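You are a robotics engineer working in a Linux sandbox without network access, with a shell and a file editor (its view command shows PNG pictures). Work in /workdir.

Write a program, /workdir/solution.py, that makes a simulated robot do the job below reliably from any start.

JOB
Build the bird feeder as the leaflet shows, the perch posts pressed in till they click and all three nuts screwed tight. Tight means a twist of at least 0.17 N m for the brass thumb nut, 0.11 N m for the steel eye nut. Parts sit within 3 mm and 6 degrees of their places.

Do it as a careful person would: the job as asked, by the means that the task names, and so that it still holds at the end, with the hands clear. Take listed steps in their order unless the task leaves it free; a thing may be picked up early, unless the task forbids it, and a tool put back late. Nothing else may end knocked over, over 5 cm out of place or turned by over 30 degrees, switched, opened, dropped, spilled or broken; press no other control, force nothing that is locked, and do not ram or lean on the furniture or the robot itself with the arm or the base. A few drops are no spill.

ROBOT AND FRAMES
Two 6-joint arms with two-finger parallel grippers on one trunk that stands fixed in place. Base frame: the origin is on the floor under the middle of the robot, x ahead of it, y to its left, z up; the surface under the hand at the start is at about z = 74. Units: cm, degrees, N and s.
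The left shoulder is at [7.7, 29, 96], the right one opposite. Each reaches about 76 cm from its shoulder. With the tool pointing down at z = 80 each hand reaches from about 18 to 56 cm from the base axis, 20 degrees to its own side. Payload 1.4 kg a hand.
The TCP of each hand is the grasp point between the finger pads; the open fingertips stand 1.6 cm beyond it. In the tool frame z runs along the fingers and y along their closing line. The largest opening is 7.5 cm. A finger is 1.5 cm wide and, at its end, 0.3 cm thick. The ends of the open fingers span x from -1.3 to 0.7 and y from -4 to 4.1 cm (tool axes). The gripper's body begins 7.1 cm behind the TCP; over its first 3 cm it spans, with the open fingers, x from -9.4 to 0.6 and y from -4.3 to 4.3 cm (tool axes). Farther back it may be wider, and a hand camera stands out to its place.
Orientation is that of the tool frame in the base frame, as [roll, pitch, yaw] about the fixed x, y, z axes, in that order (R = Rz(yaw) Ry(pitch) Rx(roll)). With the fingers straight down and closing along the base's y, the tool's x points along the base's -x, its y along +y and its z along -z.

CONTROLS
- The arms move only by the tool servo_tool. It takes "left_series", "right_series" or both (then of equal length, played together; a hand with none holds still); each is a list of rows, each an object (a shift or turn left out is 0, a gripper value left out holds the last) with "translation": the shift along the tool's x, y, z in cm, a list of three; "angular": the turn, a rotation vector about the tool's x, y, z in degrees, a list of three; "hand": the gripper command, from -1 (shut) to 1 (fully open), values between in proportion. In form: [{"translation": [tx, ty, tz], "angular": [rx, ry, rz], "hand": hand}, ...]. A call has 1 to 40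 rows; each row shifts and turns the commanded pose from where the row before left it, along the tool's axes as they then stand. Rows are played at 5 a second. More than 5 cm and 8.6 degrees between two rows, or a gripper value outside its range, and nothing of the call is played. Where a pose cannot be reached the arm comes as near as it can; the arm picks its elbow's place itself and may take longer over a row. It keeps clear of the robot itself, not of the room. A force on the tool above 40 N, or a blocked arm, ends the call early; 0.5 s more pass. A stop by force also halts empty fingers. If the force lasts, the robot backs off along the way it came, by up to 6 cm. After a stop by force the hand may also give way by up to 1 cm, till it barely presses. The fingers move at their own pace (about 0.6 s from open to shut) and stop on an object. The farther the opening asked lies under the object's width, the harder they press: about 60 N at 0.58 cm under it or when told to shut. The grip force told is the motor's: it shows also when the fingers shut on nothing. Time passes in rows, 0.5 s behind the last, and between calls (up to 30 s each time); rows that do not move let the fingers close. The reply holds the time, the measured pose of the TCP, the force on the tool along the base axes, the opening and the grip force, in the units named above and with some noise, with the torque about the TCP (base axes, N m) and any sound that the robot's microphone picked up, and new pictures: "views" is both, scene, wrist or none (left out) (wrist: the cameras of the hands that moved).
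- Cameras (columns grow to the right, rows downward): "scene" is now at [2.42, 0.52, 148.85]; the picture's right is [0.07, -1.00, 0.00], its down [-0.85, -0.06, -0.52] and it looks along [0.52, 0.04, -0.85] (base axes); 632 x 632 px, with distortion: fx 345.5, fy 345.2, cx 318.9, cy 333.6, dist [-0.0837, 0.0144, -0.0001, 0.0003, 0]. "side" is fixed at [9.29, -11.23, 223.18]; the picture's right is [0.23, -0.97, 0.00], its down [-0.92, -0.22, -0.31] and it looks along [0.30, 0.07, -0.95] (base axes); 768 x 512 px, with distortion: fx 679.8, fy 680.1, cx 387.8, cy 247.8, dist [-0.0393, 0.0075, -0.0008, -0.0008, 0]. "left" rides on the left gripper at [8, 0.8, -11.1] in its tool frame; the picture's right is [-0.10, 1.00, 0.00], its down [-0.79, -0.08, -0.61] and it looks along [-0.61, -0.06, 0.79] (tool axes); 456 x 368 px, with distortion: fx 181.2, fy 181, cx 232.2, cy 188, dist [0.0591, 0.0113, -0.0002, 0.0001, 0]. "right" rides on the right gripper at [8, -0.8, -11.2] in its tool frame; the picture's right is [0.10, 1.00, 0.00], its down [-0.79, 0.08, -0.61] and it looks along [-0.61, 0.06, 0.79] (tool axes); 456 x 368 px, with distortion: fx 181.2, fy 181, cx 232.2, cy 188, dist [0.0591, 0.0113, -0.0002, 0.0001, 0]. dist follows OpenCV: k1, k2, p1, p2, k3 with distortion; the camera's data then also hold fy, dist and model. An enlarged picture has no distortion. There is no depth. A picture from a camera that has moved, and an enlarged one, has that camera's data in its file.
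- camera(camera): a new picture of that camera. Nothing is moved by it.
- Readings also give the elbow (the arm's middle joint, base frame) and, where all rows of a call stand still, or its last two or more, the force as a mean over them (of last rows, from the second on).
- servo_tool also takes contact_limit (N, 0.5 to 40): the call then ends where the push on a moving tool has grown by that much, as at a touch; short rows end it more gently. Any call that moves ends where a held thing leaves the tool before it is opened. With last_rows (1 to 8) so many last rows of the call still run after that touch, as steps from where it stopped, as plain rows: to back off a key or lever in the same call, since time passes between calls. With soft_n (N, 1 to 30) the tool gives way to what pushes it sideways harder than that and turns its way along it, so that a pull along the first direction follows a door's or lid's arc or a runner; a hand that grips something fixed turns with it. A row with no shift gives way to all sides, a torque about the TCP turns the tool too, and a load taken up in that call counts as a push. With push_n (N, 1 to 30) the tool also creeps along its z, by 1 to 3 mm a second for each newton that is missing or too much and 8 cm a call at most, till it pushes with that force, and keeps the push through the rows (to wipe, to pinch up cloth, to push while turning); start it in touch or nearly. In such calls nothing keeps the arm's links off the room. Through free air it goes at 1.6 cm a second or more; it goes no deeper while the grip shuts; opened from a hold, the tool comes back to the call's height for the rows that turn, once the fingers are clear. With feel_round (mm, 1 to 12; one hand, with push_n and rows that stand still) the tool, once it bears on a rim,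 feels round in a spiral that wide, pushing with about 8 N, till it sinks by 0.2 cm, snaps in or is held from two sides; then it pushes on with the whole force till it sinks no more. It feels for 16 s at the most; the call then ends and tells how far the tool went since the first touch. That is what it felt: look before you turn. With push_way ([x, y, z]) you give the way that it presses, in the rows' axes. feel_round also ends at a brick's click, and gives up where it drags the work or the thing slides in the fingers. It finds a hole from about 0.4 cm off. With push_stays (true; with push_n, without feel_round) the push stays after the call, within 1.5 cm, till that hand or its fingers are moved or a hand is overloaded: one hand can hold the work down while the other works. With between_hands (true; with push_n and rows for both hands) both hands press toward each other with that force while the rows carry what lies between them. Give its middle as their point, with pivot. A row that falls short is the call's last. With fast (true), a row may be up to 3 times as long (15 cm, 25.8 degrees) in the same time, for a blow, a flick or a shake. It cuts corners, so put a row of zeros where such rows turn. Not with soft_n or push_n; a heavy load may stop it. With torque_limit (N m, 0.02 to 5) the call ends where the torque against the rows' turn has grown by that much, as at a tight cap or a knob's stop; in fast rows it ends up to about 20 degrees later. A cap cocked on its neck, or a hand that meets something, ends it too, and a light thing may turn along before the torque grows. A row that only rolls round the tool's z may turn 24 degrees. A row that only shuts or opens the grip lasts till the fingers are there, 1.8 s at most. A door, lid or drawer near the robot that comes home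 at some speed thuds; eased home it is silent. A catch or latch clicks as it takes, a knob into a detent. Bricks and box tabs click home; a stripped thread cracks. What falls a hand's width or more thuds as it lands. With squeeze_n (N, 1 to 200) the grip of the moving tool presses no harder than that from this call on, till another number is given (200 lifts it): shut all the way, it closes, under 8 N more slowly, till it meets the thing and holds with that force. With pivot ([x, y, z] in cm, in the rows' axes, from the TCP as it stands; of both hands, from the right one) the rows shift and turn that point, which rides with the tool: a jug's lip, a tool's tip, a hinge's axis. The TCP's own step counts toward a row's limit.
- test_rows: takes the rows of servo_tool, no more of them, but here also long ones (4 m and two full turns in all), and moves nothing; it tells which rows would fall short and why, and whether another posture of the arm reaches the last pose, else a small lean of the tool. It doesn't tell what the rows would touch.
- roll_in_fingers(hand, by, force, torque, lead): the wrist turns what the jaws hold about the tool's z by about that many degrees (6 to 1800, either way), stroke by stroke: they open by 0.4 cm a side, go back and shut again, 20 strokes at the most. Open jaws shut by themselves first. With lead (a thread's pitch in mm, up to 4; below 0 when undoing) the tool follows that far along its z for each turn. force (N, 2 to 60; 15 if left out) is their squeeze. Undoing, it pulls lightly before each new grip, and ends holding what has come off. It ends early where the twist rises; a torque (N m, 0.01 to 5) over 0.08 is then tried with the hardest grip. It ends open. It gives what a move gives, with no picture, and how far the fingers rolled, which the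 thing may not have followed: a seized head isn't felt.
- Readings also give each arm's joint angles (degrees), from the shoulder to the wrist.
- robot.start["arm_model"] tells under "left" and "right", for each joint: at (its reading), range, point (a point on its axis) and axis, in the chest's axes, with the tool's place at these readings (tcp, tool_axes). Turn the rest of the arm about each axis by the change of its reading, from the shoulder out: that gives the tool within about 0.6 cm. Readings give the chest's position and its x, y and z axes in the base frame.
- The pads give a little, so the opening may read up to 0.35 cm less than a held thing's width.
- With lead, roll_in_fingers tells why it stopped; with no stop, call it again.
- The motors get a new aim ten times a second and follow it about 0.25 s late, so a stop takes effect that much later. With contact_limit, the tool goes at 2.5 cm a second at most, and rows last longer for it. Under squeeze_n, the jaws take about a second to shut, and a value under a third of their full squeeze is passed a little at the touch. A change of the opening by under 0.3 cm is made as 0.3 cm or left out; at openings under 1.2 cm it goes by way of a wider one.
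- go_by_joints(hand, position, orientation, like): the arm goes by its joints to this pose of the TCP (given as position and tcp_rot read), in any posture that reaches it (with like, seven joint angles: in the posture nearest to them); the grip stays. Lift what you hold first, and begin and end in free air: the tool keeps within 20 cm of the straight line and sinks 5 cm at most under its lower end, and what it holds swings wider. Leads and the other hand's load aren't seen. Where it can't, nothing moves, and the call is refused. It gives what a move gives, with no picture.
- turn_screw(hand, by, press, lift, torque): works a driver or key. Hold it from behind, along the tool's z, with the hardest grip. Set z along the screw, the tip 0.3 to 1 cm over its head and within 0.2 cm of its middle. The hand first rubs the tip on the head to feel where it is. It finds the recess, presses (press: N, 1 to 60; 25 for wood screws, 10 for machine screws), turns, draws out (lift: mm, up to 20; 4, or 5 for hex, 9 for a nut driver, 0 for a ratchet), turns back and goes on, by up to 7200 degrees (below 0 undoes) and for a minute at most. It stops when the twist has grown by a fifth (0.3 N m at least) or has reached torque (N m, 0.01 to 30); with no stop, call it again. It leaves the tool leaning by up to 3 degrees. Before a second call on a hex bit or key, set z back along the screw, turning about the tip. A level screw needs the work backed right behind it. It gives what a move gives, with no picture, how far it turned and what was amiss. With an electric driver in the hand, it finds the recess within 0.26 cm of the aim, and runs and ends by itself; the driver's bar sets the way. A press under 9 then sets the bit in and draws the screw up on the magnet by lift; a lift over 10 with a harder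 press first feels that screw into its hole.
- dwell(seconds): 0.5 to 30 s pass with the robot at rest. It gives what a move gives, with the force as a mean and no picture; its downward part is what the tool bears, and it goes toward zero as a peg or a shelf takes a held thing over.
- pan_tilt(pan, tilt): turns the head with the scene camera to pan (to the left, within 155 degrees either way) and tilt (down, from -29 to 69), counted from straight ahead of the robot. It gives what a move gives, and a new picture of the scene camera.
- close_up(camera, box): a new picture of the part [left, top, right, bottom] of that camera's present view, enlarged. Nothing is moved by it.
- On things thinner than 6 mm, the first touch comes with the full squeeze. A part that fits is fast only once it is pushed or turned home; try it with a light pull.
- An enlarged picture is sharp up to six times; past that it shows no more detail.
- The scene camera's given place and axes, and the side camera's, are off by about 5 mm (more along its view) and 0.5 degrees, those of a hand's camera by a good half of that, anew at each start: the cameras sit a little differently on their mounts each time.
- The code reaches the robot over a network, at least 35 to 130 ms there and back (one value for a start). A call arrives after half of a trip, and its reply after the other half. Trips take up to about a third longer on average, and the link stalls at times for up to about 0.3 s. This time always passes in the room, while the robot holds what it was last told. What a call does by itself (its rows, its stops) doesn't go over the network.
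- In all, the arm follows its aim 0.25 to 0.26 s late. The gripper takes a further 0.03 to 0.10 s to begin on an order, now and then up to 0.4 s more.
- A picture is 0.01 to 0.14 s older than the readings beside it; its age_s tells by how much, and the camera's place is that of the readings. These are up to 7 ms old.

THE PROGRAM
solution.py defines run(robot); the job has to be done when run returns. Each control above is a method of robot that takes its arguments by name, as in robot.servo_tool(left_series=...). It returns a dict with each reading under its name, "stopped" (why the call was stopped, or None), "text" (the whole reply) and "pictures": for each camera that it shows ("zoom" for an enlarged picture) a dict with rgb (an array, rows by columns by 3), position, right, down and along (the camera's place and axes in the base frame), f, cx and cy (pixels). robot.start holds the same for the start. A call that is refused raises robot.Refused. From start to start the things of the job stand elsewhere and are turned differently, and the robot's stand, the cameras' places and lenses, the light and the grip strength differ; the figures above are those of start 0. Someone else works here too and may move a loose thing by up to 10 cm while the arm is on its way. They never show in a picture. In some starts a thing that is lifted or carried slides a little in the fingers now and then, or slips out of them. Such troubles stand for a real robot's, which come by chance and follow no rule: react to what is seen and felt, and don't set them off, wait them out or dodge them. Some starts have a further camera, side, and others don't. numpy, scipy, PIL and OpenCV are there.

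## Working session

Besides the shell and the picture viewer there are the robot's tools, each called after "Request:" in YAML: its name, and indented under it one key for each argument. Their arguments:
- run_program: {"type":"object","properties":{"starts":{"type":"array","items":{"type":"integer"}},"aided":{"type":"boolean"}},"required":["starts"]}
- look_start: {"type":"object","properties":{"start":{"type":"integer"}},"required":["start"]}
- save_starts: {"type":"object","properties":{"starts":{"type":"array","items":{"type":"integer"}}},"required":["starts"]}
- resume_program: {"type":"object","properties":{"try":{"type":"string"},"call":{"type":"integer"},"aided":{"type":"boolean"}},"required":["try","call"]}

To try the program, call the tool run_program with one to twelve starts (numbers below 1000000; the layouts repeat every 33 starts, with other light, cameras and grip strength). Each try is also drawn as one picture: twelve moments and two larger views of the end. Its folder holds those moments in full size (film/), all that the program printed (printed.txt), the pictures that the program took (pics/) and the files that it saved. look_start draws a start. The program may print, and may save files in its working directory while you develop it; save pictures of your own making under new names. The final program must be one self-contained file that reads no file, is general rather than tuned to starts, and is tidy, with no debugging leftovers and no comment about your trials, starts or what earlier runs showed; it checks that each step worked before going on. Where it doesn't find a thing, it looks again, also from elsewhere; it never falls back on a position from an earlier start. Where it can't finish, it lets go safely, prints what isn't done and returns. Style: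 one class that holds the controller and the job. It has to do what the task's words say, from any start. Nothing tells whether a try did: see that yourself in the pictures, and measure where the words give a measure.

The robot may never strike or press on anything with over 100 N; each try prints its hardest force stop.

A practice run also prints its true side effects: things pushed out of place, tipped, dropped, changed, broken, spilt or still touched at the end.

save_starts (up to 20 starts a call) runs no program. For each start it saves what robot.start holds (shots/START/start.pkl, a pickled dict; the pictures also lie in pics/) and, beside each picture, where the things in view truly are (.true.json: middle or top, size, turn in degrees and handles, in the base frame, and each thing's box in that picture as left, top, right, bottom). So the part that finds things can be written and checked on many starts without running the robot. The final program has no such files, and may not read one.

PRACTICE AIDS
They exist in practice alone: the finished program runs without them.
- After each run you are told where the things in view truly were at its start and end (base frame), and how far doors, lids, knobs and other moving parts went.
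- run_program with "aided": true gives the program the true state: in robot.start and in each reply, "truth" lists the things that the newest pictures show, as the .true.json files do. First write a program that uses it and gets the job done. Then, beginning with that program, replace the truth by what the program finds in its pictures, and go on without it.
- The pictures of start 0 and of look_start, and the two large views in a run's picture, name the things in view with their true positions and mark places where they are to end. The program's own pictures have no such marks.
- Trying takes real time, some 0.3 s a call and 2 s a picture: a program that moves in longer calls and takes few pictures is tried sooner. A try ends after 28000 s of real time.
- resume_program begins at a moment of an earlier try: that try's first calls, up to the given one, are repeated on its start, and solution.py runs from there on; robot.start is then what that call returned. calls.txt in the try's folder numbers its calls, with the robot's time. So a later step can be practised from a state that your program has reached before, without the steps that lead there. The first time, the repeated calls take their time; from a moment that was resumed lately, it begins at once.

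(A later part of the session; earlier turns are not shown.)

```bash
cd /workdir && cat src/30_class.py
```

```text
PARK = np.array([-120.0, 0, 125, 50, 90, 0])
AREA = box((16, 92), (-58, 58), (TABLE, TABLE + 8))
THINGS = ['floor', 'leaflet', 'roof', 'end 1', 'rack', 'end 2', 'pane 1', 'pane 2', 'holder', 'rail 1', 'rail 2', 'wedge',
          'cup 1', 'cup 2', 'post 1', 'post 2', 'post 3', 'post 4', 'thumb 1', 'thumb 2', 'pan 1', 'pan 2', 'bar', 'eye']
SQUEEZE = dict(cup=15, pan=30, post=50, thumb=40, eye=40)
MATES = dict(rail='post', end='rod', pane='end', roof='rod', bar='rod', thumb='rod', eye='bar')
STANDS = dict(end='rack', pane='rack', post='holder')
SLOTS = dict(end=[turn(2, a) @ shift(-10.6, 0, 0.6) for a in (0, 180)], pane=[shift(0, y, 0.6) for y in (2.8, -2.8)],
             post=[shift(x, 0, 0.6) for x in (-6.3, -2.1, 2.1, 6.3)])


class Trouble(Exception):
    """A step did not work."""


class FeederBuilder:
    """The controller of the two arms and the job."""

    def __init__(self, robot):
        self.robot = robot
        self.rng = np.random.default_rng(0)
        self.reply = robot.start
        self.lens = dict(robot.start['pictures'])
        self.reading = {h: self.tool_reading(h) for h in SIDE}
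        self.command = dict(self.reading)
        self.angles = {h: joint_angles(h, self.reading[h]) for h in SIDE}
        self.width = {h: self.reply[h + '_width'] for h in SIDE}
        self.mount = {h: inv(self.reading[h]) @ camera_pose(self.lens[h]) for h in SIDE}
        self.value, self.parent, self.index, self.cov = {}, {}, {}, np.zeros((0, 0))
        self.things, self.table_tone, self.seat, self.adrift = [], {}, {}, set()
        self.start_filter()

    def note(self, *words):
        """A hook for progress reports."""

    # ------------------------------------------------------------ the filter
    # Each entry is a pose relative to its parent (a thing, a hand or the room), except the joints'
    # errors.  A hand's true pose is base * arm(readings + errors) * local, where `local` takes up
    # what the arm's model leaves unexplained near the present posture.

    def start_filter(self):
        self.enter('scene', camera_pose(self.lens['scene']), spread((0.5, 0.5, 0.9), 0.5))
        for h, s in SIDE.items():
            at_shoulder = adjoint(shift(6, 30 * s, 96))
            self.enter(h + ' base', np.eye(4), at_shoulder @ spread(1.5, 0.7) @ at_shoulder.T)
            self.enter(h + ' joints', np.array([0, 0, -1.0, 0, 0, 0, 0, 0, 0.3, 0.6, 0.9, 0]),
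                       np.diag([0.7, 0.8, 1.2, 3.5, 2.5, 2.5, 0.01, 0.06, 0.2, 0.4, 0.8, 0.5]) ** 2)
            self.enter(h + ' local', np.eye(4), spread(0.1, 0.15))
            self.enter(h + ' eye', self.mount[h], spread(0.35, 0.3), h)
            now = self.angles[h]
            self.angles[h] = joint_angles(h, shift(35, 20 * s, 88) @ turn(1, 180))
            tool = self.pose(h)
            self.update(self.rates(h, None)[:3], delta(tool, links(h, self.angles[h])[-1])[:3], 0.7 ** 2 * np.eye(3))
            self.angles[h] = now

    def enter(self, name, value, cov, parent=None):
        """Sets an entry anew, with no tie to the others."""
        if name not in self.index:
            self.index[name] = slice(len(self.cov), len(self.cov) + len(cov))
            self.cov = np.pad(self.cov, (0, len(cov)))
        i = self.index[name]
        self.cov[i, :] = self.cov[:, i] = 0
        self.cov[i, i] = cov
        self.value[name], self.parent[name] = value, parent

    def attach(self, name, parent):
        """From now on a thing moves with this parent."""
        change = np.eye(len(self.cov))
        change[self.index[name]] = self.rates(name, parent)
        self.cov = change @ self.cov @ change.T
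        self.value[name], self.parent[name] = inv(self.pose(parent)) @ self.pose(name), parent

    def loosen(self, name, cov):
        self.cov[self.index[name], self.index[name]] += cov

    def joint_errors(self, hand, q):
        errors = self.value[hand + ' joints']
        return errors[:6] + errors[6:] * joint_loads(hand, links(hand, q))

    def pose(self, name):
        """The true pose of a thing, camera or hand in the room."""
        if name is None:
            return np.eye(4)
        if name in SIDE:
            return self.true_tool(name, self.angles[name])
        return self.pose(self.parent[name]) @ self.value[name]

    def true_tool(self, hand, q):
        return self.value[hand + ' base'] @ links(hand, q + self.joint_errors(hand, q))[-1] @ self.value[hand + ' local']

    def angles_for(self, hand, T):
        """The joint readings at which the tool truly is at T (one pose, or many with the present sag)."""
        q = joint_angles(hand, inv(self.value[hand + ' base']) @ T @ inv(self.value[hand + ' local']))
        rough = q - self.joint_errors(hand, self.angles[hand])
        return q - self.joint_errors(hand, rough) if q.ndim == 1 else rough

    def twists(self, name):
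        A = np.zeros((6, len(self.cov)))
        while name is not None and name not in SIDE:
            A[:, self.index[name]] = adjoint(self.pose(name))
            name = self.parent[name]
        if name is not None:
            q, base = self.angles[name], adjoint(self.value[name + ' base'])
            J = base @ joint_twists(name, links(name, q + self.joint_errors(name, q)))
            A[:, self.index[name + ' base']] = base
            A[:, self.index[name + ' joints']] = np.c_[J, J * joint_loads(name, links(name, q))]
            A[:, self.index[name + ' local']] = adjoint(self.pose(name))
        return A

    def rates(self, name, seen_from):
        """How a thing's pose relative to another changes with the filter's entries."""
        return adjoint(inv(self.pose(name))) @ (self.twists(name) - self.twists(seen_from))

    def doubt(self, name, seen_from):
        A = self.rates(name, seen_from)
        return A @ self.cov @ A.T

    def update(self, A, miss, noise, rounds=1, relinearise=None):
        before, change = dict(self.value), np.zeros(len(self.cov))
        for k in range(rounds):
            if k:
                A, miss = relinearise()
            gain = np.linalg.solve(A @ self.cov @ A.T + noise, A @ self.cov).T
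            change = gain @ (miss + A @ change)
            for name, i in self.index.items():
                self.value[name] = before[name] + change[i] if before[name].ndim == 1 else before[name] @ step(change[i])
        keep = np.eye(len(self.cov)) - gain @ A
        self.cov = keep @ self.cov @ keep.T + gain @ noise @ gain.T

    def measure(self, name, seen_from, T, noise):
        """Tells the filter that a thing's pose relative to another is T."""
        def linearise():
            return self.rates(name, seen_from), delta(inv(self.pose(seen_from)) @ self.pose(name), T)
        A, miss = linearise()
        self.update(A, miss, noise, 3 if np.linalg.norm(miss[3:]) > DEG else 1, linearise)

    def tool_reading(self, hand):
        R = Rotation.from_euler('xyz', self.reply[hand + '_tcp_rot'], degrees=True).as_matrix()
        return frame(R, self.reply[hand + '_position'])

    def arm_is_at(self, hand, reading):
        """Takes in a new reading; the farther the arm went, the less its local error still holds."""
        q = joint_angles(hand, reading)
        if np.isnan(q).any():
            q = np.delete(self.reply[hand + '_joint angles'], 2)
        went = np.linalg.norm(q - self.angles[hand])
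        self.reading[hand], self.angles[hand] = reading, q
        if went > 0.3:
            name, keep = hand + ' local', np.exp(-0.01 - went / 120 - (went / 60) ** 2)
            i = self.index[name]
            self.cov[i, :] *= keep
            self.cov[:, i] *= keep
            self.loosen(name, (1 - keep ** 2) * spread(0.1, 0.15))
            self.value[name] = step(keep * delta(np.eye(4), self.value[name]))

    # ------------------------------------------------------------ looking

    def eye(self, camera):
        return camera if camera == 'scene' else camera + ' eye'

    def shape(self, name):
        return fingers_shape(self.width[name]) if name in SIDE else SHAPES[kind(name)]

    def zoom(self, camera, points, margin=1.0):
        """An enlarged picture of some points of the room, or None if they are out of view."""
        lens = self.lens[camera]
        size = np.array(lens['rgb'].shape[1::-1])
        P = apply(inv(self.pose(self.eye(camera))), points)
        P = P[P[:, 2] > 2]
        if not len(P):
            return None
        uv = pixels(lens, P)
        pad = margin * lens['f'] / P[:, 2].min()
        low, high = np.clip(uv.min(0) - pad, 0, size), np.clip(uv.max(0) + pad, 0, size)
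        if (high - low).min() < 4:
            return None
        half = np.maximum((high - low) / 2, size / 12)
        middle = np.clip((low + high) / 2, half, size - half)
        corners = [int(round(v)) for v in np.r_[middle - half, middle + half]]
        picture = self.robot.close_up(camera=camera, box=corners)['pictures']['zoom']
        picture['camera'] = camera
        if camera in SIDE:
            self.arm_is_at(camera, camera_pose(picture) @ inv(self.mount[camera]))
        return picture

    def screens(self, picture, name):
        """The solids, in the camera's frame, that may hide a thing in a picture."""
        camera = picture['camera']
        view = inv(self.pose(self.eye(camera)))
        size = np.array(picture['rgb'].shape[1::-1])
        solids = [NOTHING]
        for other in self.things:
            if other != name:
                T, shape = view @ self.pose(other), self.shape(other)
                uv = pixels(picture, apply(T, shape['corners']))
                if (uv.max(0) > 0).all() and (uv.min(0) < size).all():
                    solids.append(moved_solids(T, shape['solids'], 0.12 if other in self.seat else 0.0))
        for h in SIDE:
            if h != name:
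                solids.append(moved_solids(view @ self.pose(h), gripper_solids(self.width[h]), 0.1 if h == camera else 0.5))
            if h != camera:
                solids.append(moved_solids(view, self.arm_solids(h)))
        return np.concatenate(solids + [moved_solids(view, PLATE_SOLID)])

    def arm_solids(self, hand):
        F = self.true_links(hand)
        return np.concatenate([moved_solids(F[k], S) for k, S in ARM_SOLIDS.items()])

    def true_links(self, hand):
        q = self.angles[hand]
        return [self.value[hand + ' base'] @ F for F in links(hand, q + self.joint_errors(hand, q))[:-1]] + [self.pose(hand)]

    def fit(self, picture, name, T=None, extra=0.0):
        """Fits a thing near where it is expected, or near the pose T; `extra` widens the search."""
        eye, shape = self.eye(picture['camera']), self.shape(name)
        if T is None:
            T, cov = self.pose(name), self.doubt(name, eye)
        else:
            A = adjoint(inv(T)) @ self.twists(eye)
            cov = A @ self.cov @ A.T
        T = inv(self.pose(eye)) @ T
        found = fit_pose(picture, shape, T, 2 * cov + spread(0.03, 0.1) + extra, self.screens(picture, name), self.rng)
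        found['moved'] = np.linalg.norm(apply(found['pose'], shape['middle']) - apply(T, shape['middle']))
        found['colour'] = found['part'] = 0.0
        if found['score']:
            found['part'] = found['count'] / len(visible_edges(endless(picture), shape, found['pose'], NOTHING)[0])
            inside = sample(tones(picture), found['inside'][None])[0] - self.table_tone[picture['camera']]
            found['colour'] = likeness(inside, shape['colour']).mean() if shape['colour'] else 1.0
        return found

    def accept(self, picture, name, found):
        info, pull = found['info'].copy(), found['pull'].copy()
        if kind(name) in ROUND:
            info[5, :] = info[:, 5] = pull[5] = 0
        noise = np.linalg.inv(info + np.linalg.inv(spread(20, 90)))
        self.measure(name, self.eye(picture['camera']), found['pose'] @ step(noise @ pull), noise + spread(0.01, 0.03))

    # ------------------------------------------------------------ moving

    def call(self, tool, **arguments):
        self.reply = getattr(self.robot, tool)(**arguments)
        for h in SIDE:
            if h + '_position' in self.reply:
                self.arm_is_at(h, self.tool_reading(h))
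                self.width[h] = self.reply[h + '_width']
        return self.reply

    def play(self, ways, opening=None, **options):
        """Plays commanded poses, a list for each hand; gives why it stopped, or None."""
        count = max(len(way) for way in ways.values())
        for first in range(0, count, 40):
            series, lines = {}, {}
            for h, way in ways.items():
                lines[h] = [self.command[h]] + (list(way) + [way[-1]] * count)[first:min(first + 40, count)]
                series[h + '_series'] = rows(lines[h][0], lines[h][1:])
                if opening is not None:
                    series[h + '_series'][0]['hand'] = float(np.clip(opening / 3.75 - 1, -1, 1))
            reply = self.call('servo_tool', **series, **options)
            trouble = reply['stopped'] or ('out of reach' in reply['text'] and 'out of reach')
            for h, line in lines.items():
                if not trouble:
                    self.command[h] = line[-1]
                elif 'lies on the row' in reply['text']:
                    self.command[h] = nearest_on(line, self.reading[h])
                else:
                    self.command[h] = self.reading[h]
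            if trouble:
                self.adrift.update(ways)
                return trouble
        return None

    def joint_way(self, hand, waypoints, length=4.7, angle=8.2):
        """Commanded poses through some sets of joint readings, as few as the rows' limits allow."""
        last, q = self.command[hand], joint_angles(hand, self.command[hand])
        q = self.angles[hand] if np.isnan(q).any() else q
        dense = []
        for goal in waypoints:
            dense += list(np.linspace(q, goal, 2 + int(3 * np.abs(goal - q).max()))[1:])
            q = goal
        poses, way = links(hand, np.array(dense))[-1], []
        for T, following in zip(poses[:-1], poses[1:]):
            turned = np.arccos(np.clip((np.sum(last[:3, :3] * following[:3, :3]) - 1) / 2, -1, 1)) / DEG
            if np.linalg.norm(following[:3, 3] - last[:3, 3]) > length or turned > angle:
                way.append(T)
                last = T
        return way + [poses[-1]]

    def commanded(self, hand, T):
        return links(hand, self.angles_for(hand, T))[-1]

    def glide(self, hand, T, length=3.0, angle=6.0, **options):
        """Takes the tool straight to the true pose T."""
        return self.play({hand: straight(self.command[hand], self.commanded(hand, T), length, angle)}, **options)
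```

```bash
cd /workdir && cat src/35_search.py src/37_watch.py src/40_plan.py
```

```text
    # ------------------------------------------------------------ finding things

    def learn_table(self, picture):
        """Notes how the table looks to a camera."""
        on_table = np.zeros(picture['rgb'].shape[:2], np.uint8)
        blot(on_table, picture, apply(inv(self.pose(self.eye(picture['camera']))), box((28, 66), (-48, 48), (TABLE,))), 1)
        seen = tones(picture)[on_table > 0][::7]
        seen = seen[seen[:, 0] > np.percentile(seen[:, 0], 85) - 0.5]
        tone = np.median(seen, 0)
        for _ in range(4):
            tone = np.median(seen[np.argsort(np.abs(seen - tone)[:, 1:].sum(1))[:len(seen) // 2]], 0)
        self.table_tone[picture['camera']] = tone

    def unexplained(self, picture, things):
        """A mask of what the robot and some known things do not hide."""
        view = inv(self.pose(self.eye(picture['camera'])))
        mask = np.ones(picture['rgb'].shape[:2], np.uint8)
        blot(mask, picture, apply(view, PLATE), 0, 4)
        for name in things:
            T = view @ self.pose(name)
            for piece in self.shape(name)['pieces']:
                blot(mask, picture, apply(T, piece), 0, 1 + 0.3 * picture['f'] / max(T[2, 3], 10))
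        for h in SIDE:
            F = self.true_links(h)
            bodies = [apply(F[k], corners) for k, corners in ARM_BOXES if h != picture['camera']]
            for s in (1, -1):
                bodies.append(apply(F[6] @ shift(0, s * self.width[h] / 2, 0), FINGER_CORNERS * [1, s, 1]))
            for corners in bodies:
                blot(mask, picture, apply(view, corners), 0, 4)
        return mask > 0

    def search(self, picture, names, any_way_up=False):
        """Looks in a picture for those of the named things whose place is not known."""
        camera, view = picture['camera'], self.pose(self.eye(picture['camera']))
        relative = tones(picture) - self.table_tone[camera]
        striking = standing_out(picture, picture['f'] / (1.2 * (view[2, 3] - TABLE)))
        in_area = np.zeros(relative.shape[:2], np.uint8)
        blot(in_area, picture, apply(inv(view), AREA), 1)
        likes, matches = {}, {}
        for name in [n for n in names if n not in self.things]:
            shape, colour = self.shape(name), self.shape(name)['colour']
            if colour not in likes:
                likes[colour] = likeness(relative, colour) * (striking if colour in ('steel', 'paper') else 1)
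            like, free = likes[colour], self.unexplained(picture, self.things)
            places = [T for T in self.slots(name) if name == 'rack' or
                      sample(like, pixels(picture, apply(inv(view) @ T, shape['edges'][None, :, :3]))).mean() > 0.1]
            if any(self.confirm(name, camera, [T], 0.25, 1.5, 0.4) for T in places) or (kind(name) == 'pane' and not any_way_up):
                continue
            ways = rests(name)[:None if any_way_up or kind(name) == 'post' else 1]
            if kind(name) == 'end':
                ways[0] = shift(0, 0, SLOTS['end'][0][2, 3]) @ ways[0]
            keys = []
            for area, window in patches(free & (in_area > 0) & (like > 0.4), 3)[:10]:
                scale = picture['f'] / apply(inv(view), ground(picture, view, (window[:2] + window[2:]) / 2, TABLE))[2]
                if area > 0.05 * np.prod(np.sort(shape['size'])[1:]) * scale ** 2:
                    key = (kind(name),) + tuple(window)
                    if key not in matches:
                        matches[key] = match_shape(picture, view, shape, ways, window, like, free)
                    keys += [key] if matches[key] and matches[key][0][0] > 0.45 else []
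            for key in sorted(keys, key=lambda key: -matches[key][0][0])[:3]:
                poses, best = [], matches[key][0][0]
                for score, T in matches.pop(key):
                    if score > best - 0.15 and all(self.differ(name, T, other) for other in poses):
                        poses.append(T)
                matches[key] = []
                if self.confirm(name, camera, poses[:4], 0.25 + 0.02 * shape['size'].max(), 4, 0.66 - 0.3 * best):
                    break

    def differ(self, name, A, B):
        far, turned = apart(A, B)
        return far > 0.8 or turned > 20

    def slots(self, name):
        """Free places in the rack or holder where a thing may stand."""
        if name == 'rack':
            return [self.pose(n) @ inv(SLOTS['end'][0]) for n in self.things if kind(n) == 'end']
        stand = STANDS.get(kind(name))
        places = [self.pose(stand) @ T for T in SLOTS[kind(name)]] if stand in self.things else []
        return [T for T in places if not self.taken(name, T)]

    def taken(self, name, T):
        middle = apply(T, self.shape(name)['middle'])
        return any(np.linalg.norm(apply(self.pose(n), self.shape(n)['middle']) - middle) < 1.5 for n in self.things)

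    def settle_in_stands(self):
        """Ties what stands in a slot to its rack or holder."""
        for name in self.things:
            stand = STANDS.get(kind(name))
            if stand in self.things and self.parent[name] is None:
                for slot in SLOTS[kind(name)]:
                    T = self.nearest_alike(name, self.pose(stand) @ slot, self.pose(name))
                    far, turned = apart(T, self.pose(name))
                    if far < 1.5 and turned < 10:
                        self.loosen(name, spread((0, 0, 0.3), 1))
                        self.attach(name, stand)
                        self.measure(name, stand, inv(self.pose(stand)) @ T, spread((0.15, 0.15, 0.03), 1.5))

    def nearest_alike(self, name, T, near):
        """Of the poses in which a thing looks as it does at T, the one nearest to another."""
        R = T[:3, :3].T @ near[:3, :3]
        yaw = heading((R[0, 0] + R[1, 1], R[1, 0] - R[0, 1]))
        span = self.shape(name)['headings']
        return T @ turn(2, yaw if kind(name) in ROUND else span * round(yaw / span))

    def confirm(self, name, camera, poses, place, yaw, needed):
        """Takes a close look at some poses that a thing may have, and enters the best if it fits."""
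        shape = self.shape(name)
        picture = self.zoom(camera, apply(poses[0], shape['corners']), 1.5)
        if picture is None:
            return False
        fits = [self.fit(picture, name, T, level_spread(T, shape['middle'], place, yaw)) for T in poses]
        scores = [f['score'] + 0.15 * (f['colour'] - 0.6) - 0.3 * (1 - f['part']) ** 2 for f in fits]
        best = int(np.argmax(scores))
        found = fits[best]
        self.note('confirm', name, np.round(scores, 2), 'needs %.2f colour %.2f part %.2f' % (needed, found['colour'], found['part']))
        if scores[best] < max(needed, 0.38) or found['part'] < 0.25 or found['colour'] < 0.15 or self.taken(name, poses[best]):
            return False
        self.enter(name, poses[best], level_spread(poses[best], shape['middle'], 2, 15))
        self.things.append(name)
        self.accept(picture, name, found)
        self.settle_in_stands()
        for k, u in enumerate((7.4, -7.4) if name == 'floor' and 'rod 1' not in self.things else ()):
            self.things.append(f'rod {k + 1}')
            self.seated(f'rod {k + 1}', shift(u, 0, 0), spread((0.02, 0.02, 0.03), 0.05))
        return True

    def seated(self, name, place, play):
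        self.seat[name] = place
        self.enter(name, place, play, 'floor')

    def survey(self):
        """One sharp picture of the whole work area from the head."""
        tiles = [self.zoom('scene', box(x, y, (TABLE,))) for x in ((16, 46), (46, 88)) for y in ((-58, -20), (-20, 20), (20, 58))]
        return mosaic(self.zoom('scene', np.vstack([AREA, [[92, 0, 102]]])), tiles)

    # ------------------------------------------------------------ keeping track of things

    def refit(self, picture, name, slack=None):
        """Brings a thing's pose up to date from a picture; `slack` is how far it may have moved unseen.
        True if it was seen, False if it is not there, None if the picture cannot tell."""
        found = self.fit(picture, name)
        if slack is not None and found['count'] >= 8:
            wider = self.fit(picture, name, extra=slack)
            if wider['score'] > max(found['score'] + 0.06, 0.55) and wider['count'] >= 25:
                self.loosen(name, slack)
                found = wider
        self.note('fit', name, picture, found)
        if found['count'] < 20 or found['part'] < 0.08:
            return None
        if found['score'] < 0.38:
            return False if found['part'] > 0.4 else None
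        if found['score'] < 0.4 + 0.01 * min(found['odd'], 35) + 0.15 * (kind(name) == 'pane'):
            return None
        self.accept(picture, name, found)
        return True

    def slack(self, name):
        """How far a thing may slide unnoticed: on the table, in the fingers, or in its seat."""
        middle = self.shape(name)['middle']
        if self.parent[name] in SIDE:
            A = adjoint(inv(self.value[name]) @ shift(0, 0, 0.5))
            return A @ spread((0.4, 0.03, 0.4), (1, 8, 1)) @ A.T
        if self.parent[name]:
            return spread(0.15, 1.5)
        return level_spread(self.pose(name), middle, 0.6, 40 / self.shape(name)['size'].max())

    def inspect(self, camera, name, also=(), margin=1.2):
        """Takes a close look at a thing, and at some others beside it."""
        picture = self.zoom(camera, apply(self.pose(name), self.shape(name)['corners']), margin)
        if picture is None:
            return None
        for other in also:
            self.refit(picture, other)
        return self.refit(picture, name, self.slack(name))

    def look_around(self, hand):
        """Fits the larger things that a hand's camera sees, which also tells where the hand is."""
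        ahead = apply(self.pose(hand + ' eye'), box((-9, 9), (-8, 3), (10,)))
        picture = self.zoom(hand, ahead, 0)
        view = inv(self.pose(hand + ' eye'))
        if hand not in self.table_tone:
            self.learn_table(picture)
        large = [n for n in self.things if self.shape(n)['size'].max() > 11 and kind(n) not in ('leaflet', 'pane') and self.parent[n] not in SIDE]
        size = np.array(picture['rgb'].shape[1::-1])
        spans = {n: np.ptp(np.clip(pixels(picture, apply(view @ self.pose(n), self.shape(n)['corners'])), 0, size), axis=0) for n in large}
        for name in sorted((n for n in large if spans[n].min() > 25), key=lambda n: -spans[n].sum())[:4]:
            self.refit(picture, name)
        return picture

    def learn_fingers(self, hand):
        """Finds how the hand's camera sits, from the open fingers in its picture."""
        picture = self.zoom(hand, apply(self.pose(hand), box((-3, 1), (-5.5, 5.5), (-3, 1.6))), 0.5)
        return self.refit(picture, hand)

    # ------------------------------------------------------------ keeping clear

    def obstacles(self, hand, skip=(), other_arm=True):
        """Convex solids in the room, each with the low and high corner of a box round it."""
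        found = [(corners.min(0), corners.max(0), hull(corners), 'robot') for corners in ROBOT_BOXES]
        for name in self.things:
            if name not in skip:
                found += self.solids_at(name, self.pose(name))
        F = self.true_links(OTHER[hand])
        for k, corners in ARM_BOXES if other_arm else []:
            found.append((apply(F[k], corners).min(0) - 1, apply(F[k], corners).max(0) + 1, moved_solids(F[k], hull(corners), 1), 'robot'))
        return found

    def solids_at(self, name, T):
        corners = apply(T, self.shape(name)['bounds'])
        return list(zip(corners.min(1), corners.max(1), moved_solids(T, self.shape(name)['solids']), [name] * len(corners)))

    def clearances(self, hand, T, width, obstacles, load=None):
        """The least gaps, up to 3 cm, at many tool poses: of the fingers with their load (points in the
        tool frame), and of the rest of the arm."""
        base = self.value[hand + ' base']
        F = [base @ f for f in links(hand, np.nan_to_num(joint_angles(hand, inv(base) @ T)))]
        half = np.reshape(width, (-1, 1)) / 2
        fingers = carried(T, FINGER_BALLS, half * np.sign(FINGER_BALLS[:, 1]))
        near = gaps(fingers, FINGER_BALLS[:, 3], obstacles)
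        if load is not None:
            near = np.minimum(near, gaps(carried(T, load), np.zeros(len(load)), obstacles))
        body = [carried(T, CARRIAGE_BALLS, np.maximum(half - 1.6, 0) * CARRIAGE_BALLS[:, 1] / 3.2), carried(T, MOTOR_BALLS[hand])]
        P = np.concatenate(body + [carried(F[k], B) for k, B in ARM_BALLS.items()], 1)
        radii = np.concatenate([CARRIAGE_BALLS, MOTOR_BALLS[hand], *ARM_BALLS.values()])[:, 3]
        count = len(CARRIAGE_BALLS) + len(MOTOR_BALLS[hand])
        own = (P[:, :count] - F[1][:, None, :3, 3]) @ F[1][:, :3, :3]
        own[..., 2] -= np.clip(own[..., 2], 0, 26.4)
        to_upper_arm = (np.linalg.norm(own, axis=2) - radii[:count]).min(1) - 5.4
        return near, np.minimum(gaps(P, radii, obstacles), to_upper_arm)

    def tools_at(self, hand, Q):
        """True tool poses for many sets of readings, with the present sag."""
        return self.value[hand + ' base'] @ links(hand, Q + self.joint_errors(hand, self.angles[hand]))[-1]

    def route(self, hand, start, goal, width, obstacles, load=None, margin=1.5):
        """Joint readings to pass on a free way between two postures, or None."""
        def gap(Q):
            return np.minimum(*self.clearances(hand, self.tools_at(hand, Q), width, obstacles, load))

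        ends = np.array([start, goal])
        tight, places = gap(ends), self.tools_at(hand, ends)[:, :3, 3]

        def free_part(a, b):
            """How far along the way from a to b it is free."""
            Q = np.linspace(a, b, 2 + int(np.abs((b - a) * SWEEP).sum() / 1.5))
            away = np.linalg.norm(self.tools_at(hand, Q)[:, None, :3, 3] - places, axis=2)
            needed = np.minimum(margin, (tight - 0.15 + 0.15 * away).min(1))
            blocked = np.flatnonzero((gap(Q) < needed) | (joint_room(Q) < min(2, joint_room(ends).min() - 0.1)))
            return 1.0 if not len(blocked) else max(0, blocked[0] - 2) / (len(Q) - 1)

        if free_part(start, goal) == 1:
            return [goal]
        trees = [[(start, None)], [(goal, None)]]
        for k in range(300):
            aim = start + (goal - start) * self.rng.random() + self.rng.normal(0, 8 + k / 4, 6) * [1, 1, 1, 1, 0.7, 1]
            aim += [0, -12, -4, 8, 0, 0]
            tips = []
            for tree in trees[::1 if k % 2 else -1]:
                near = min(tree, key=lambda node: np.abs((node[0] - aim) * SWEEP).sum())
                part = free_part(near[0], aim)
                if part == 0:
                    break
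                aim = near[0] + part * (aim - near[0])
                tree.append((aim, near))
                tips.append(tree[-1])
            if len(tips) == 2 and part == 1:
                first, second = (list(branch(tip)) for tip in tips[::1 if k % 2 else -1])
                return shortened(first[::-1] + second[1:], lambda a, b: free_part(a, b) == 1, self.rng)[1:]
        return None
```

```bash
cd /workdir && cat src/45_choose.py
```

```text
    # ------------------------------------------------------------ choosing hand, grip and place

    def reach_cost(self, hand, T, lifts):
        """How awkward many tool poses are, with the same ones raised; infinite out of reach."""
        room = np.min([joint_room(self.angles_for(hand, shift(0, 0, z) @ T)) for z in lifts], 0)
        return np.where(room > 3, np.maximum(14 - room, 0) ** 2 / 60 + 1.6 * (1 + T[..., 2, 2]), np.inf)

    def crowding_cost(self, hand, T, widths, obstacles, lifts):
        """How tight it is at many tool poses and above them; infinite where the arm has no room."""
        cost = np.zeros(len(T))
        for z in lifts:
            i = np.flatnonzero(cost < np.inf)
            if len(i):
                fingers, body = self.clearances(hand, shift(0, 0, z) @ T[i], widths[i], obstacles)
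                tight = np.maximum(1.6 - body, 0) ** 2 + 4 * np.maximum(0.13 - fingers, 0)
                cost[i] = np.where((fingers > 0.04) & (body > 0.35), np.maximum(cost[i], tight), np.inf)
        return cost

    def stances(self, hand, T, widths, obstacles, lifts, extra=0.0):
        """Tool poses to choose from, a row for each grasp.  Their crowding is worked out only when needed."""
        return dict(hand=hand, poses=T, widths=np.broadcast_to(widths, T.shape[:2]), obstacles=obstacles, lifts=lifts,
                    cost=self.reach_cost(hand, T, (0, lifts[-1])) + extra, checked=np.zeros(T.shape[:2], bool))

    def cheapest(self, costs, stages, limit=np.inf):
        """The least cost, under a limit, of a grasp with one of its stances at each stage; gives it with
        the grasp's row and the stances' columns, or None."""
        while len(costs):
            total = costs + sum(stage['cost'].min(1) for stage in stages)
            best = np.argsort(total)[:min(60, np.count_nonzero(total < limit))]
            if not len(best):
                break
            columns = [stage['cost'][best].argmin(1) for stage in stages]
            for stage, column in zip(stages, columns):
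                fresh = ~stage['checked'][best, column]
                if fresh[0]:
                    i = best[fresh], column[fresh]
                    stage['cost'][i] += self.crowding_cost(stage['hand'], stage['poses'][i], stage['widths'][i],
                                                           stage['obstacles'], stage['lifts'])
                    stage['checked'][i] = True
                    break
            else:
                return total[best[0]], best[0], [column[0] for column in columns]
        return None

    def free_places(self, name):
        """The places on the floor that a part of this kind may still go to."""
        taken = [self.seat[n] for n in self.seat if kind(n) == kind(name)]
        return [T for T in PLACES[kind(name)].poses if all(apart(T, other)[0] > 1 for other in taken)]

    def fitting_goal(self, name):
        """The poses in which a part may be put into the feeder."""
        _, keep_above, rises, _ = PLACES[kind(name)]
        tips = [shift(0, 0, 0.17) @ turn(0, a) for a in (5, -5)] if name == 'wedge' else [np.eye(4)]
        poses = np.concatenate([self.pose('floor') @ T @ tip @ alike(name) for T in self.free_places(name) for tip in tips])
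        return dict(fits=True, poses=poses, plane=(UP, keep_above), extra=0.0, lean=3 if kind(name) in NUTS else 90,
                    lifts=(0, 1.5, max(4, rises[0] / 2), max(4, rises[0] + 1.5)))

    def leaving(self, name, hand, G, widths, goal):
        """The stances in which a hand may let go of a part at a goal."""
        T = goal['poses'][None] @ G[:, None]
        extra = np.where(T[..., 2, 2] < -np.cos(goal['lean'] * DEG), goal['extra'], np.inf)
        extra += (6 if goal['fits'] else 1) * np.maximum(T[..., 2, :3] @ SIGHT + 0.68, 0)
        return self.stances(hand, T, np.maximum(widths + 0.45, 1.25)[:, None], self.obstacles(hand, [name], False), goal['lifts'], extra)

    def best_move(self, name, source, goal, slant=False, limit=np.inf):
        """The best way to take a part from a pose to a goal, or None.  The goal keeps what holds for all
        sources of one attitude."""
        attitude = tuple(np.round(source[2, :3], 1))
        if attitude not in goal:
            G, widths, costs = grasps(name, [ground_under(source), goal['plane']])
            goal[attitude] = G, widths, costs, [self.leaving(name, hand, G, widths, goal) for hand in SIDE if len(G)]
        G, widths, costs, ends = goal[attitude]
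        best, top = None, apply(source, self.shape(name)['corners'])[:, 2].max()
        for end in ends:
            usable = np.flatnonzero(costs + end['cost'].min(1) < limit)
            if not len(usable):
                continue
            T, openings, extra = slanted(source @ G[usable], widths[usable], top - 0.5 * (kind(name) in ('post', 'eye')) - 0.2, *self.slants(name, slant))
            start = self.stances(end['hand'], T, openings, end['obstacles'] + self.solids_at(name, source), (0, 1.5, 4), extra)
            some = dict(end, **{key: end[key][usable] for key in ('poses', 'widths', 'cost', 'checked')})
            found = self.cheapest(costs[usable], [start, some], limit)
            end['cost'][usable], end['checked'][usable] = some['cost'], some['checked']
            if found:
                limit, g, (s, t) = found
                best = dict(name=name, hand=end['hand'], cost=limit, grasp=G[usable[g]], width=widths[usable[g]], goal=goal,
                            reach=inv(source) @ T[g, s], opening=openings[g, s], target=goal['poses'][t])
        return best

    def slants(self, name, slant):
        """By how much the fingers may be turned and tipped against a part when they take it."""
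        if not slant:
            return [0], [0]
        if self.parent[name]:
            return [0], [0, 3, -3, 6, -6]
        return [0] if kind(name) in ('cup', 'thumb') else [0, 15, -15, 30, -30, 45, -45], [0, 8, -8, 15, -15, 24, -24]

    def footprint(self, name, T):
        return cv2.convexHull(apply(T, self.shape(name)['corners'])[:, :2].astype(np.float32))

    def room_map(self, skip, lanes=()):
        """For each square centimetre (x, y + 100), how far it lies from things, lanes and the table's rim."""
        free = np.zeros((120, 200), np.uint8)
        cv2.fillConvexPoly(free, np.round(self.table[..., ::-1] + [100, 0]).astype(np.int32), 1)
        free = cv2.dilate(free, np.ones((3, 3), np.uint8))
        for outline in [self.footprint(n, self.pose(n)) for n in self.things if n not in skip] + list(lanes):
            cv2.fillConvexPoly(free, np.round(outline[..., ::-1] + [100, 0]).astype(np.int32), 0)
        return cv2.distanceTransform(free, cv2.DIST_L2, 5) - 0.5

    def room_at(self, room, name, T):
        x, y = np.round(apply(T, self.shape(name)['edges'][::3, :3])[:, :2] + [0, 100]).astype(int).T
        return room[np.clip(x, 0, 119), np.clip(y, 0, 199)].min()

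    def free_spots(self, room, name, count):
        """Well spread places on the table with room round them, those within easy reach first."""
        grid = np.array(list(itertools.product(range(25, 70), range(-48, 49))))
        spare = room[grid[:, 0], grid[:, 1] + 100] - min(self.shape(name)['size'][:2]) / 2
        far = np.hypot(grid[:, 0] - 6, np.abs(grid[:, 1]) - 30)
        spots = []
        for k in np.argsort(0.05 * np.linalg.norm(grid - [30, 0], axis=1) + 0.3 * np.maximum(far - 46, 0) - np.minimum(spare, 4)):
            if spare[k] > 1 and len(spots) < count and all(np.linalg.norm(grid[k] - p) > 7 for p in spots):
                spots.append(grid[k])
        return spots

    def table_goal(self, name, rest, onward=True, lanes=()):
        """Free poses on the table for a part, each with the cost of taking it on into the feeder from there."""
        room, fitting, poses, extra = self.room_map([name], lanes), self.fitting_goal(name), [], []
        standing = tilt(rest) < 5
        for (x, y), yaw in itertools.product(self.free_spots(room, name, 14), range(0, self.shape(name)['headings'] if standing else 360, 20)):
            T = shift(x, y, TABLE) @ turn(2, yaw) @ rest
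            spare = self.room_at(room, name, T)
            if spare > 1:
                move = onward and self.best_move(name, T, fitting, limit=min(extra, default=5) + 3)
                poses += list(T @ alike(name)) if standing else [T]
                far = np.hypot(x - 6, abs(y) - 30)
                cost = move['cost'] if move else 9 + 0.3 * max(far - 42, 0) + 0.3 * max(3 - spare, 0)
                extra += [cost] * (len(poses) - len(extra))
        return dict(fits=False, poses=np.array(poses or [shift(999) @ rest]), extra=np.array(extra or [0]), lean=90, lifts=(0, 1.5, 4),
                    plane=ground_under(shift(0, 0, TABLE) @ rest))

    def plan(self, name):
        """The best next move for a part: into the feeder, or to a place from where that can be done."""
        source, fitting = self.pose(name), self.fitting_goal(name)
        move = self.best_move(name, source, fitting)
        if not move or move['cost'] > 4:
            move = self.best_move(name, source, fitting, True, move['cost'] if move else 8) or move
        if (not move or move['cost'] > 5) and kind(name) != 'pane':
            for rest in [rests(name)[name == 'eye'], rests(name)[0]][:1 + (name == 'eye')]:
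                limit = move['cost'] - 1.5 if move else np.inf
                goal = self.table_goal(name, rest)
                move = self.best_move(name, source, goal, False, limit) or self.best_move(name, source, goal, True, limit) or move
        return move
```

```bash
cd /workdir && cat src/50_move.py
```

```text
    # ------------------------------------------------------------ travelling

    def held(self, hand):
        return next((n for n in self.things if self.parent[n] == hand), None)

    def go(self, hand, goal, opening=None):
        """Takes an arm through free air to some joint readings."""
        self.anchor(hand)
        name = self.held(hand)
        load = None if name is None else apply(self.value[name], self.shape(name)['edges'][::3, :3])
        obstacles, width = self.obstacles(hand, [name]), max(self.width[hand], opening or 0)
        for margin in (2.8, 2.2, 1.6, 1.2, 0.8):
            passing = self.route(hand, self.angles[hand], goal, width, obstacles, load, margin)
            if passing is not None:
                return self.insist(self.play({hand: self.joint_way(hand, passing)}, opening))
        raise Trouble(f'the {hand} arm finds no free way')

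    def anchor(self, hand):
        """Rows count from the commanded pose, which pushing shifts unseen; a move by joints sets it anew."""
        if hand in self.adrift:
            self.adrift.discard(hand)
            T = self.reading[hand]
            try:
                self.call('go_by_joints', hand=hand, position=T[:3, 3].tolist(), like=self.reply[hand + '_joint angles'],
                          orientation=Rotation.from_matrix(T[:3, :3]).as_euler('xyz', degrees=True).tolist())
            except self.robot.Refused as refusal:
                self.note('anchor refused', refusal)
            self.note('anchored', np.round(delta(self.command[hand], T), 2), np.round(delta(T, self.reading[hand]), 2))
            self.command[hand] = T

    def insist(self, trouble):
        if trouble:
            raise Trouble(trouble)

    def travel(self, hand, T, opening=None):
        goal = self.angles_for(hand, T)
        if joint_room(goal) < 0:
            raise Trouble(f'the {hand} arm cannot reach a pose')
        self.go(hand, goal, opening)

    def park(self, hand):
        if np.abs(self.angles[hand] - PARK).max() > 3:
            self.go(hand, PARK)

    def hover(self, hand, T, heights, opening=None):
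        """Travels to the first of some heights above a pose that is within reach."""
        height = next((z for z in heights if joint_room(self.angles_for(hand, shift(0, 0, z) @ T)) > 2), heights[-1])
        self.travel(hand, shift(0, 0, height) @ T, opening)

    def grip(self, hand, opening, force=None):
        """Opens or shuts the fingers with the arm at rest."""
        self.play({hand: [self.command[hand]]}, opening, **({} if force is None else dict(squeeze_n=force)))

    def nudge(self, hand, T, length=2.0, gain=0.7, **options):
        """Moves the tool toward the true pose T by adding a share of what is missing to the present command."""
        aim = self.command[hand] @ step(gain * delta(self.reading[hand], self.commanded(hand, T)))
        return self.play({hand: straight(self.command[hand], aim, length, 5)}, **options)

    def slide(self, hand, way, length=2.0, **options):
        """Shifts the command by a vector of the room."""
        A = self.command[hand]
        return self.play({hand: straight(A, A @ shift(*(self.pose(hand)[:3, :3].T @ way)), length)}, **options)

    def home_in(self, hand, goal, tolerance, tries=4):
        """Nudges the tool to the true pose goal() until it is near enough."""
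        for _ in range(tries):
            far, turned = apart(self.pose(hand), goal())
            if far + 0.05 * turned < tolerance:
                break
            self.insist(self.nudge(hand, goal()))

    # ------------------------------------------------------------ handling parts

    def pick(self, move):
        hand, name, width = move['hand'], move['name'], move['width']

        def tool(height=0.0):
            return shift(0, 0, height) @ self.pose(name) @ move['reach']

        self.park(OTHER[hand])
        wider = np.minimum(move['opening'] + np.array([1.2, 0.5, 0]), 7.5)
        fingers, body = self.clearances(hand, np.array([tool()] * 3), wider, self.obstacles(hand))
        self.hover(hand, tool(), (6, 5, 4), wider[np.argmax((fingers > fingers[2] - 0.02) & (body > min(body[2], 1.5) - 0.02))])
        self.look_around(hand)
        if not self.inspect(hand, name):
            raise Trouble(f'{name} is not where it was')
        self.insist(self.glide(hand, tool(1.8)))
        self.inspect(hand, name)
        self.home_in(hand, lambda: tool(1.8), 0.22, 2)
        free = self.reply[hand + '_force'][2]
        self.insist(self.slide(hand, tool(0.08)[:3, 3] - self.pose(hand)[:3, 3], 0.3))
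        self.inspect(hand, name)
        for _ in range(2):
            if self.reply[hand + '_force'][2] > free + 5:
                self.insist(self.slide(hand, 0.25 * UP))
                break
            self.home_in(hand, tool, 0.18, 1)
        self.note('before closing', np.round(delta(self.pose(hand), tool()), 2), self.reply[hand + '_force'])
        for _ in range(3):
            self.grip(hand, 0, SQUEEZE.get(kind(name), 45))
            self.note('closed', self.width[hand], width)
            if self.width[hand] < width + 0.1 or _ == 2:
                break
            self.grip(hand, self.width[hand] + 0.6)
        if self.width[hand] < 0.55 * width - 0.1:
            raise Trouble(f'the fingers missed {name}')
        self.take_hold(hand, name, move['grasp'], apart(move['grasp'], move['reach'])[1], -0.45 < self.width[hand] - width < 0.1)
        self.insist(self.slide(hand, 4 * UP, 1.0))
        self.inspect(hand, name)
        self.note('in hand', np.round(delta(move['grasp'], inv(self.value[name])) * [1, 1, 1, 57, 57, 57], 2))

    def take_hold(self, hand, name, grasp, slant, square):
        """Tells the filter that the fingers have shut on a thing, which centres and mostly squares it."""
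        self.attach(name, hand)
        A = adjoint(grasp)
        self.loosen(name, A @ spread((0.05 + slant / 60, 0.5, 0.04 + slant / 100), (5 + slant, 1 + slant / 8, 8 + slant)) @ A.T)
        across = [1, 3, 5]

        def linearise():
            held = self.value[name] @ grasp
            return (adjoint(inv(grasp)) @ self.rates(name, hand))[across], delta(held, np.eye(4))[across]

        self.update(*linearise(), (spread(0.03, 0.6) if square else spread(0.2, 20))[across][:, across], 3, linearise)

    def let_go(self, hand, name, parent):
        self.grip(hand, max(self.width[hand] + 0.5, 1.25))
        self.attach(name, parent)
        self.loosen(name, spread((0.1, 0.1, 0.2), 1.5))

    def destination(self, hand, name, goal):
        """The best of a goal's poses for a part as it now sits in the fingers, or None."""
        G = inv(self.value[name])[None]
        raised = dict(goal, poses=shift(0, 0, 0.35) @ goal['poses'])
        found = self.cheapest(np.zeros(1), [self.leaving(name, hand, G, np.array([self.width[hand]]), raised)])
        return found and goal['poses'][found[2][0]]

    def lay(self, name, rest, near):
        """Tells the filter that a thing lies on the table as in the pose `rest`, close to another pose."""
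        middle, R = self.shape(name)['middle'], near[:3, :3] @ rest[:3, :3].T
        T = turn(2, heading((R[0, 0] + R[1, 1], R[1, 0] - R[0, 1]))) @ rest
        T[:2, 3] += (apply(near, middle) - apply(T, middle))[:2]
        self.enter(name, T, level_spread(T, middle, 0.4, 6))

    def put_down(self, hand, name, T):
        def tool(height=0.0):
            return shift(0, 0, height) @ T @ inv(self.value[name])

        self.hover(hand, tool(), (4, 3, 2))
        self.look_around(hand)
        self.inspect(hand, name)
        self.insist(self.glide(hand, tool(0.5)))
        self.home_in(hand, lambda: tool(0.5), 0.25, 2)
        self.insist(self.slide(hand, (tool(-0.12)[2, 3] - self.pose(hand)[2, 3]) * UP, 0.15))
        self.note('put', np.round(delta(self.pose(name), T), 2), self.reply[hand + '_force'])
        self.let_go(hand, name, None)
        self.grip(hand, min(self.width[hand] + 0.7, 7.5))
        self.lay(name, T, self.pose(name))
        self.insist(self.slide(hand, 4 * UP, 1.0))
        self.inspect(hand, name)

    def mates(self, name, place):
        """For each foot of a part at its place, the fitted part that it meets there."""
        others = [n for n in self.seat if kind(n) == MATES.get(kind(name))]
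        return [min(others, key=lambda n: np.linalg.norm(self.seat[n][:2, 3] - foot[:2]))
                for foot in apply(place, PLACES[kind(name)].feet) if others]

    def followed(self, name, place):
        """A place on the floor, shifted and turned as the parts that it meets sit within their play."""
        mouths = apply(place, PLACES[kind(name)].feet + PLACES[kind(name)].rises[0] * UP)
        off = np.array([apply(self.value[n] @ inv(self.seat[n]), p) - p for n, p in zip(self.mates(name, place), mouths)])
        if not len(off):
            return place
        arm = mouths - mouths.mean(0)
        yaw = np.cross(arm, off)[:, 2].sum() / ((arm ** 2).sum() + 1)
        return shift(*np.clip(off.mean(0), -0.25, 0.25)) @ place @ turn(2, yaw / DEG)

    def over(self, name, place, height=0.0):
        """The tool pose that holds a part some way above a place on the floor."""
        return self.pose('floor') @ shift(0, 0, height) @ self.followed(name, place) @ inv(self.value[name])

    def offsets(self, name, place):
        """How far the feet of a part are from where they belong, in the floor's axes."""
        feet = PLACES[kind(name)].feet
        return apply(inv(self.pose('floor')) @ self.pose(name), feet) - apply(self.followed(name, place), feet)

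    def sight(self, camera, name, place):
        """Takes close looks at a part over its place, and at what it meets there."""
        T, feet = self.pose(name), PLACES[kind(name)].feet
        others = ['floor'] + sorted(set(self.mates(name, place)))
        others += ['bar'] * (kind(name) == 'thumb' and 'bar' in self.seat)
        self.loosen('floor', level_spread(self.pose('floor'), np.zeros(3), 0.03, 0.1, 0, 0))
        seen = [self.inspect(camera, name, others, 2.5)]
        for foot in apply(T, feet) if camera in SIDE and np.ptp(feet[:, 0]) > 13 else []:
            ray = apply(inv(self.pose(self.eye(camera))), foot)
            if np.abs(ray[:2]).max() < 0.9 * ray[2]:
                picture = self.zoom(camera, [foot], 3.0)
                seen.append([self.refit(picture, n) for n in others + [name]][-1])
        return any(seen)

    def lead_in(self, hand, name, place, rise):
        """Lowers a part into the mouth of a hole or groove, or onto a rod, `rise` above its place.
        While it bears on the rim, it is lifted and tried again, each time a little farther aside."""
        feet = PLACES[kind(name)].feet
        depth, cameras = min(rise - 0.15, 0.6), ['scene', hand] if np.ptp(feet[:, 0]) > 13 else [hand]
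        self.sight('scene', name, place)
        self.sight(hand, name, place)
        for attempt in range(14):
            x, y, yaw = self.rng.normal(0, 0.013 * attempt * (attempt > 1), 3)
            aim = place @ shift(x, y, 0) @ turn(2, yaw / max(np.abs(feet).max(), 4) / DEG)
            self.home_in(hand, lambda: self.over(name, aim, rise + 0.3), 0.09)
            self.note('aimed', attempt, self.offsets(name, place).ravel())
            self.insist(self.slide(hand, -(self.offsets(name, place)[:, 2].mean() - rise + depth) * UP, 0.2))
            self.note('pushed', self.offsets(name, place).ravel(), self.reply[hand + '_force'])
            for camera in cameras:
                self.sight(camera, name, place)
            self.note('seen', self.offsets(name, place).ravel())
            heights = self.offsets(name, place)[:, 2] - rise
            if heights.mean() < -depth / 2 and heights.max() < -depth / 3:
                return
            self.insist(self.slide(hand, (depth + 0.3) * UP, 0.45))
        raise Trouble(f'{name} does not go in')

    def lower(self, hand, name, place, height):
        """Takes a part that has been led in straight down to some height above its place."""
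        for count in range(12):
            left = self.offsets(name, place)[:, 2].mean() - height
            if left < 0.25:
                return
            self.insist(self.slide(hand, -min(left, 2 if count == 0 else 5) * UP, 0.7))
            self.note('lowered', self.offsets(name, place).ravel(), self.reply[hand + '_force'])
            if left > 1 or self.offsets(name, place)[:, 2].mean() - height > 0.25:
                self.inspect('scene' if kind(name) == 'pane' else hand, name, ['floor'], 2.5)
                if self.offsets(name, place)[:, 2].mean() - height > left - 0.15 or np.ptp(self.offsets(name, place)[:, 2]) > 1:
                    break
        raise Trouble(f'{name} jams')

    def bring_over(self, hand, name, place):
        rise = PLACES[kind(name)].rises[0]
        self.hover(hand, self.over(name, place), rise + np.array([4, 2.5, 1.5]))
        self.loosen('floor', level_spread(self.pose('floor'), np.zeros(3), 0.05, 0.2, 0, 0))
        self.look_around(hand)
        self.inspect(hand, name, sorted(set(self.mates(name, place))), 4)
        self.insist(self.glide(hand, self.over(name, place, rise + 0.5), 1.5))

    def fit_in(self, hand, name, target):
        place, rises = inv(self.pose('floor')) @ target, PLACES[kind(name)].rises
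        seat = self.nearest_alike(name, min(self.free_places(name), key=lambda T: apart(T, place)[0]), place)
        self.bring_over(hand, name, place)
        if kind(name) in NUTS:
            return self.screw_on(hand, name, seat)
        for rise, below in zip(rises, rises[1:] + [-0.3]):
            self.lead_in(hand, name, place, rise)
            self.lower(hand, name, place, below + 0.4)
        self.let_go(hand, name, 'floor')
        self.insist(self.slide(hand, 4 * UP, 1.0))
        self.sight('scene' if kind(name) == 'pane' else hand, name, seat)
        self.note('left at', self.offsets(name, seat).ravel())
        self.seated(name, seat, spread((0.06, 0.06, 0.04), 0.3))

    def steep_grasp(self, name, poses, width):
        """The hand, and the best of some tool poses in a thing's frame, to take hold of it where it is."""
        T, best = (self.pose(name) @ poses)[:, None], None
        for hand in SIDE:
            stage = self.stances(hand, T, width, self.obstacles(hand, [name], False), (0, 1.5, 4))
            found = self.cheapest(3 * (1 + T[:, 0, 2, 2]), [stage], best[0] if best else np.inf)
            best = (found[0], hand, poses[found[1]]) if found else best
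        if not best:
            raise Trouble(f'{name} is out of reach')
        return best[1:]

    def press_post(self, name):
        """Takes a post from above and presses it down till it clicks."""
        poses = shift(0, 0, 3.1) @ turn(2, np.arange(0, 360, 15))[:, None] @ turn(1, 180 + np.arange(-30, 31, 5))
        hand, G = self.steep_grasp(name, poses.reshape(-1, 4, 4), 3.0)
        self.park(OTHER[hand])
        self.hover(hand, self.pose(name) @ G, (5, 4), 3.0)
        self.look_around(hand)
        self.sight(hand, name, self.seat[name])
        self.insist(self.glide(hand, self.pose(name) @ G, 1.0))
        self.sight(hand, name, self.seat[name])
        self.home_in(hand, lambda: self.pose(name) @ G, 0.12, 2)
        self.grip(hand, 0, SQUEEZE['post'])
        start, clicked = self.command[hand], False
        for _ in range(14):
            stopped = self.slide(hand, -0.35 * UP, 0.18)
            clicked = 'snap' in self.reply['text']
            self.note('press', self.reading[hand][:3, 3], self.reply[hand + '_force'], clicked)
            if clicked or stopped or self.reply[hand + '_force'][2] > 34:
                break
        self.play({hand: straight(self.command[hand], start, 0.7)})
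        self.grip(hand, 3.0)
        self.insist(self.slide(hand, 4 * UP, 1.0))
        return clicked

    def screw_on(self, hand, name, place):
        rise = PLACES[kind(name)].rises[0]
        self.sight('scene', name, place)
        self.sight(hand, name, place)
        self.home_in(hand, lambda: self.over(name, place, rise + 0.2), 0.07)
        self.sight(hand, name, place)
        self.home_in(hand, lambda: self.over(name, place, rise + 0.2), 0.07)
        self.note('aimed', self.offsets(name, place).ravel(), self.angles[hand])
        self.note('snap')
        for k in range(3):
            self.insist(self.slide(hand, -0.25 * UP, 0.1))
            self.sight(hand, name, place)
            self.note('pushed', self.offsets(name, place).ravel(), self.reply[hand + '_force'], self.reply['text'])
        for k in range(8):
            self.call('roll_in_fingers', hand=hand, by=360 if k < 2 else 720, lead=1.0, force=15, torque=0.3)
            self.note('rolled', self.reading[hand][:3, 3], self.angles[hand], self.reply['text'])
            if k == 0:
                self.enter(name, shift(0, 0, rise) @ place, spread(0.1, 1), 'floor')
            self.loosen(name, spread((0.05, 0.05, 0.2), 1))
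            self.sight(hand, name, place)
            self.note('seen', self.offsets(name, place).ravel(), delta(self.pose(name), self.pose(hand) @ turn(1, 180))[:3])
            if 'tight' in self.reply['text'] or 'twist' in self.reply['text'].replace('no twist', ''):
                pass
        self.adrift.add(hand)
        self.command[hand] = self.reading[hand]
        self.seated(name, place, spread(0.05, 0.3))
        self.slide(hand, 4 * UP)

    def carry_out(self, move):
        hand, name, goal = move['hand'], move['name'], move['goal']
        self.pick(move)
        self.note('snap')
        target = self.destination(hand, name, goal)
        if target is None:
            raise Trouble(f'{name} sits badly in the fingers')
        (self.fit_in if goal['fits'] else self.put_down)(hand, name, target)

    def begin(self):
        self.insist(self.play({h: self.joint_way(h, [PARK]) for h in SIDE}))
        self.lens['scene'] = self.call('pan_tilt', pan=0, tilt=58)['pictures']['scene']
        self.enter('scene', camera_pose(self.lens['scene']), spread((0.5, 0.5, 0.9), 0.5))
        picture = self.survey()
        self.learn_table(picture)
        self.search(picture, THINGS)
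        self.note('survey', picture)
        self.table = cv2.convexHull(np.vstack([self.footprint(n, self.pose(n)) for n in self.things]))
        for hand, s in SIDE.items():
            self.travel(hand, shift(30, 22 * s, 96) @ turn(2, -25 * s) @ turn(1, 165))
            self.look_around(hand)
            self.learn_fingers(hand)
            self.look_around(hand)
            self.park(hand)
```

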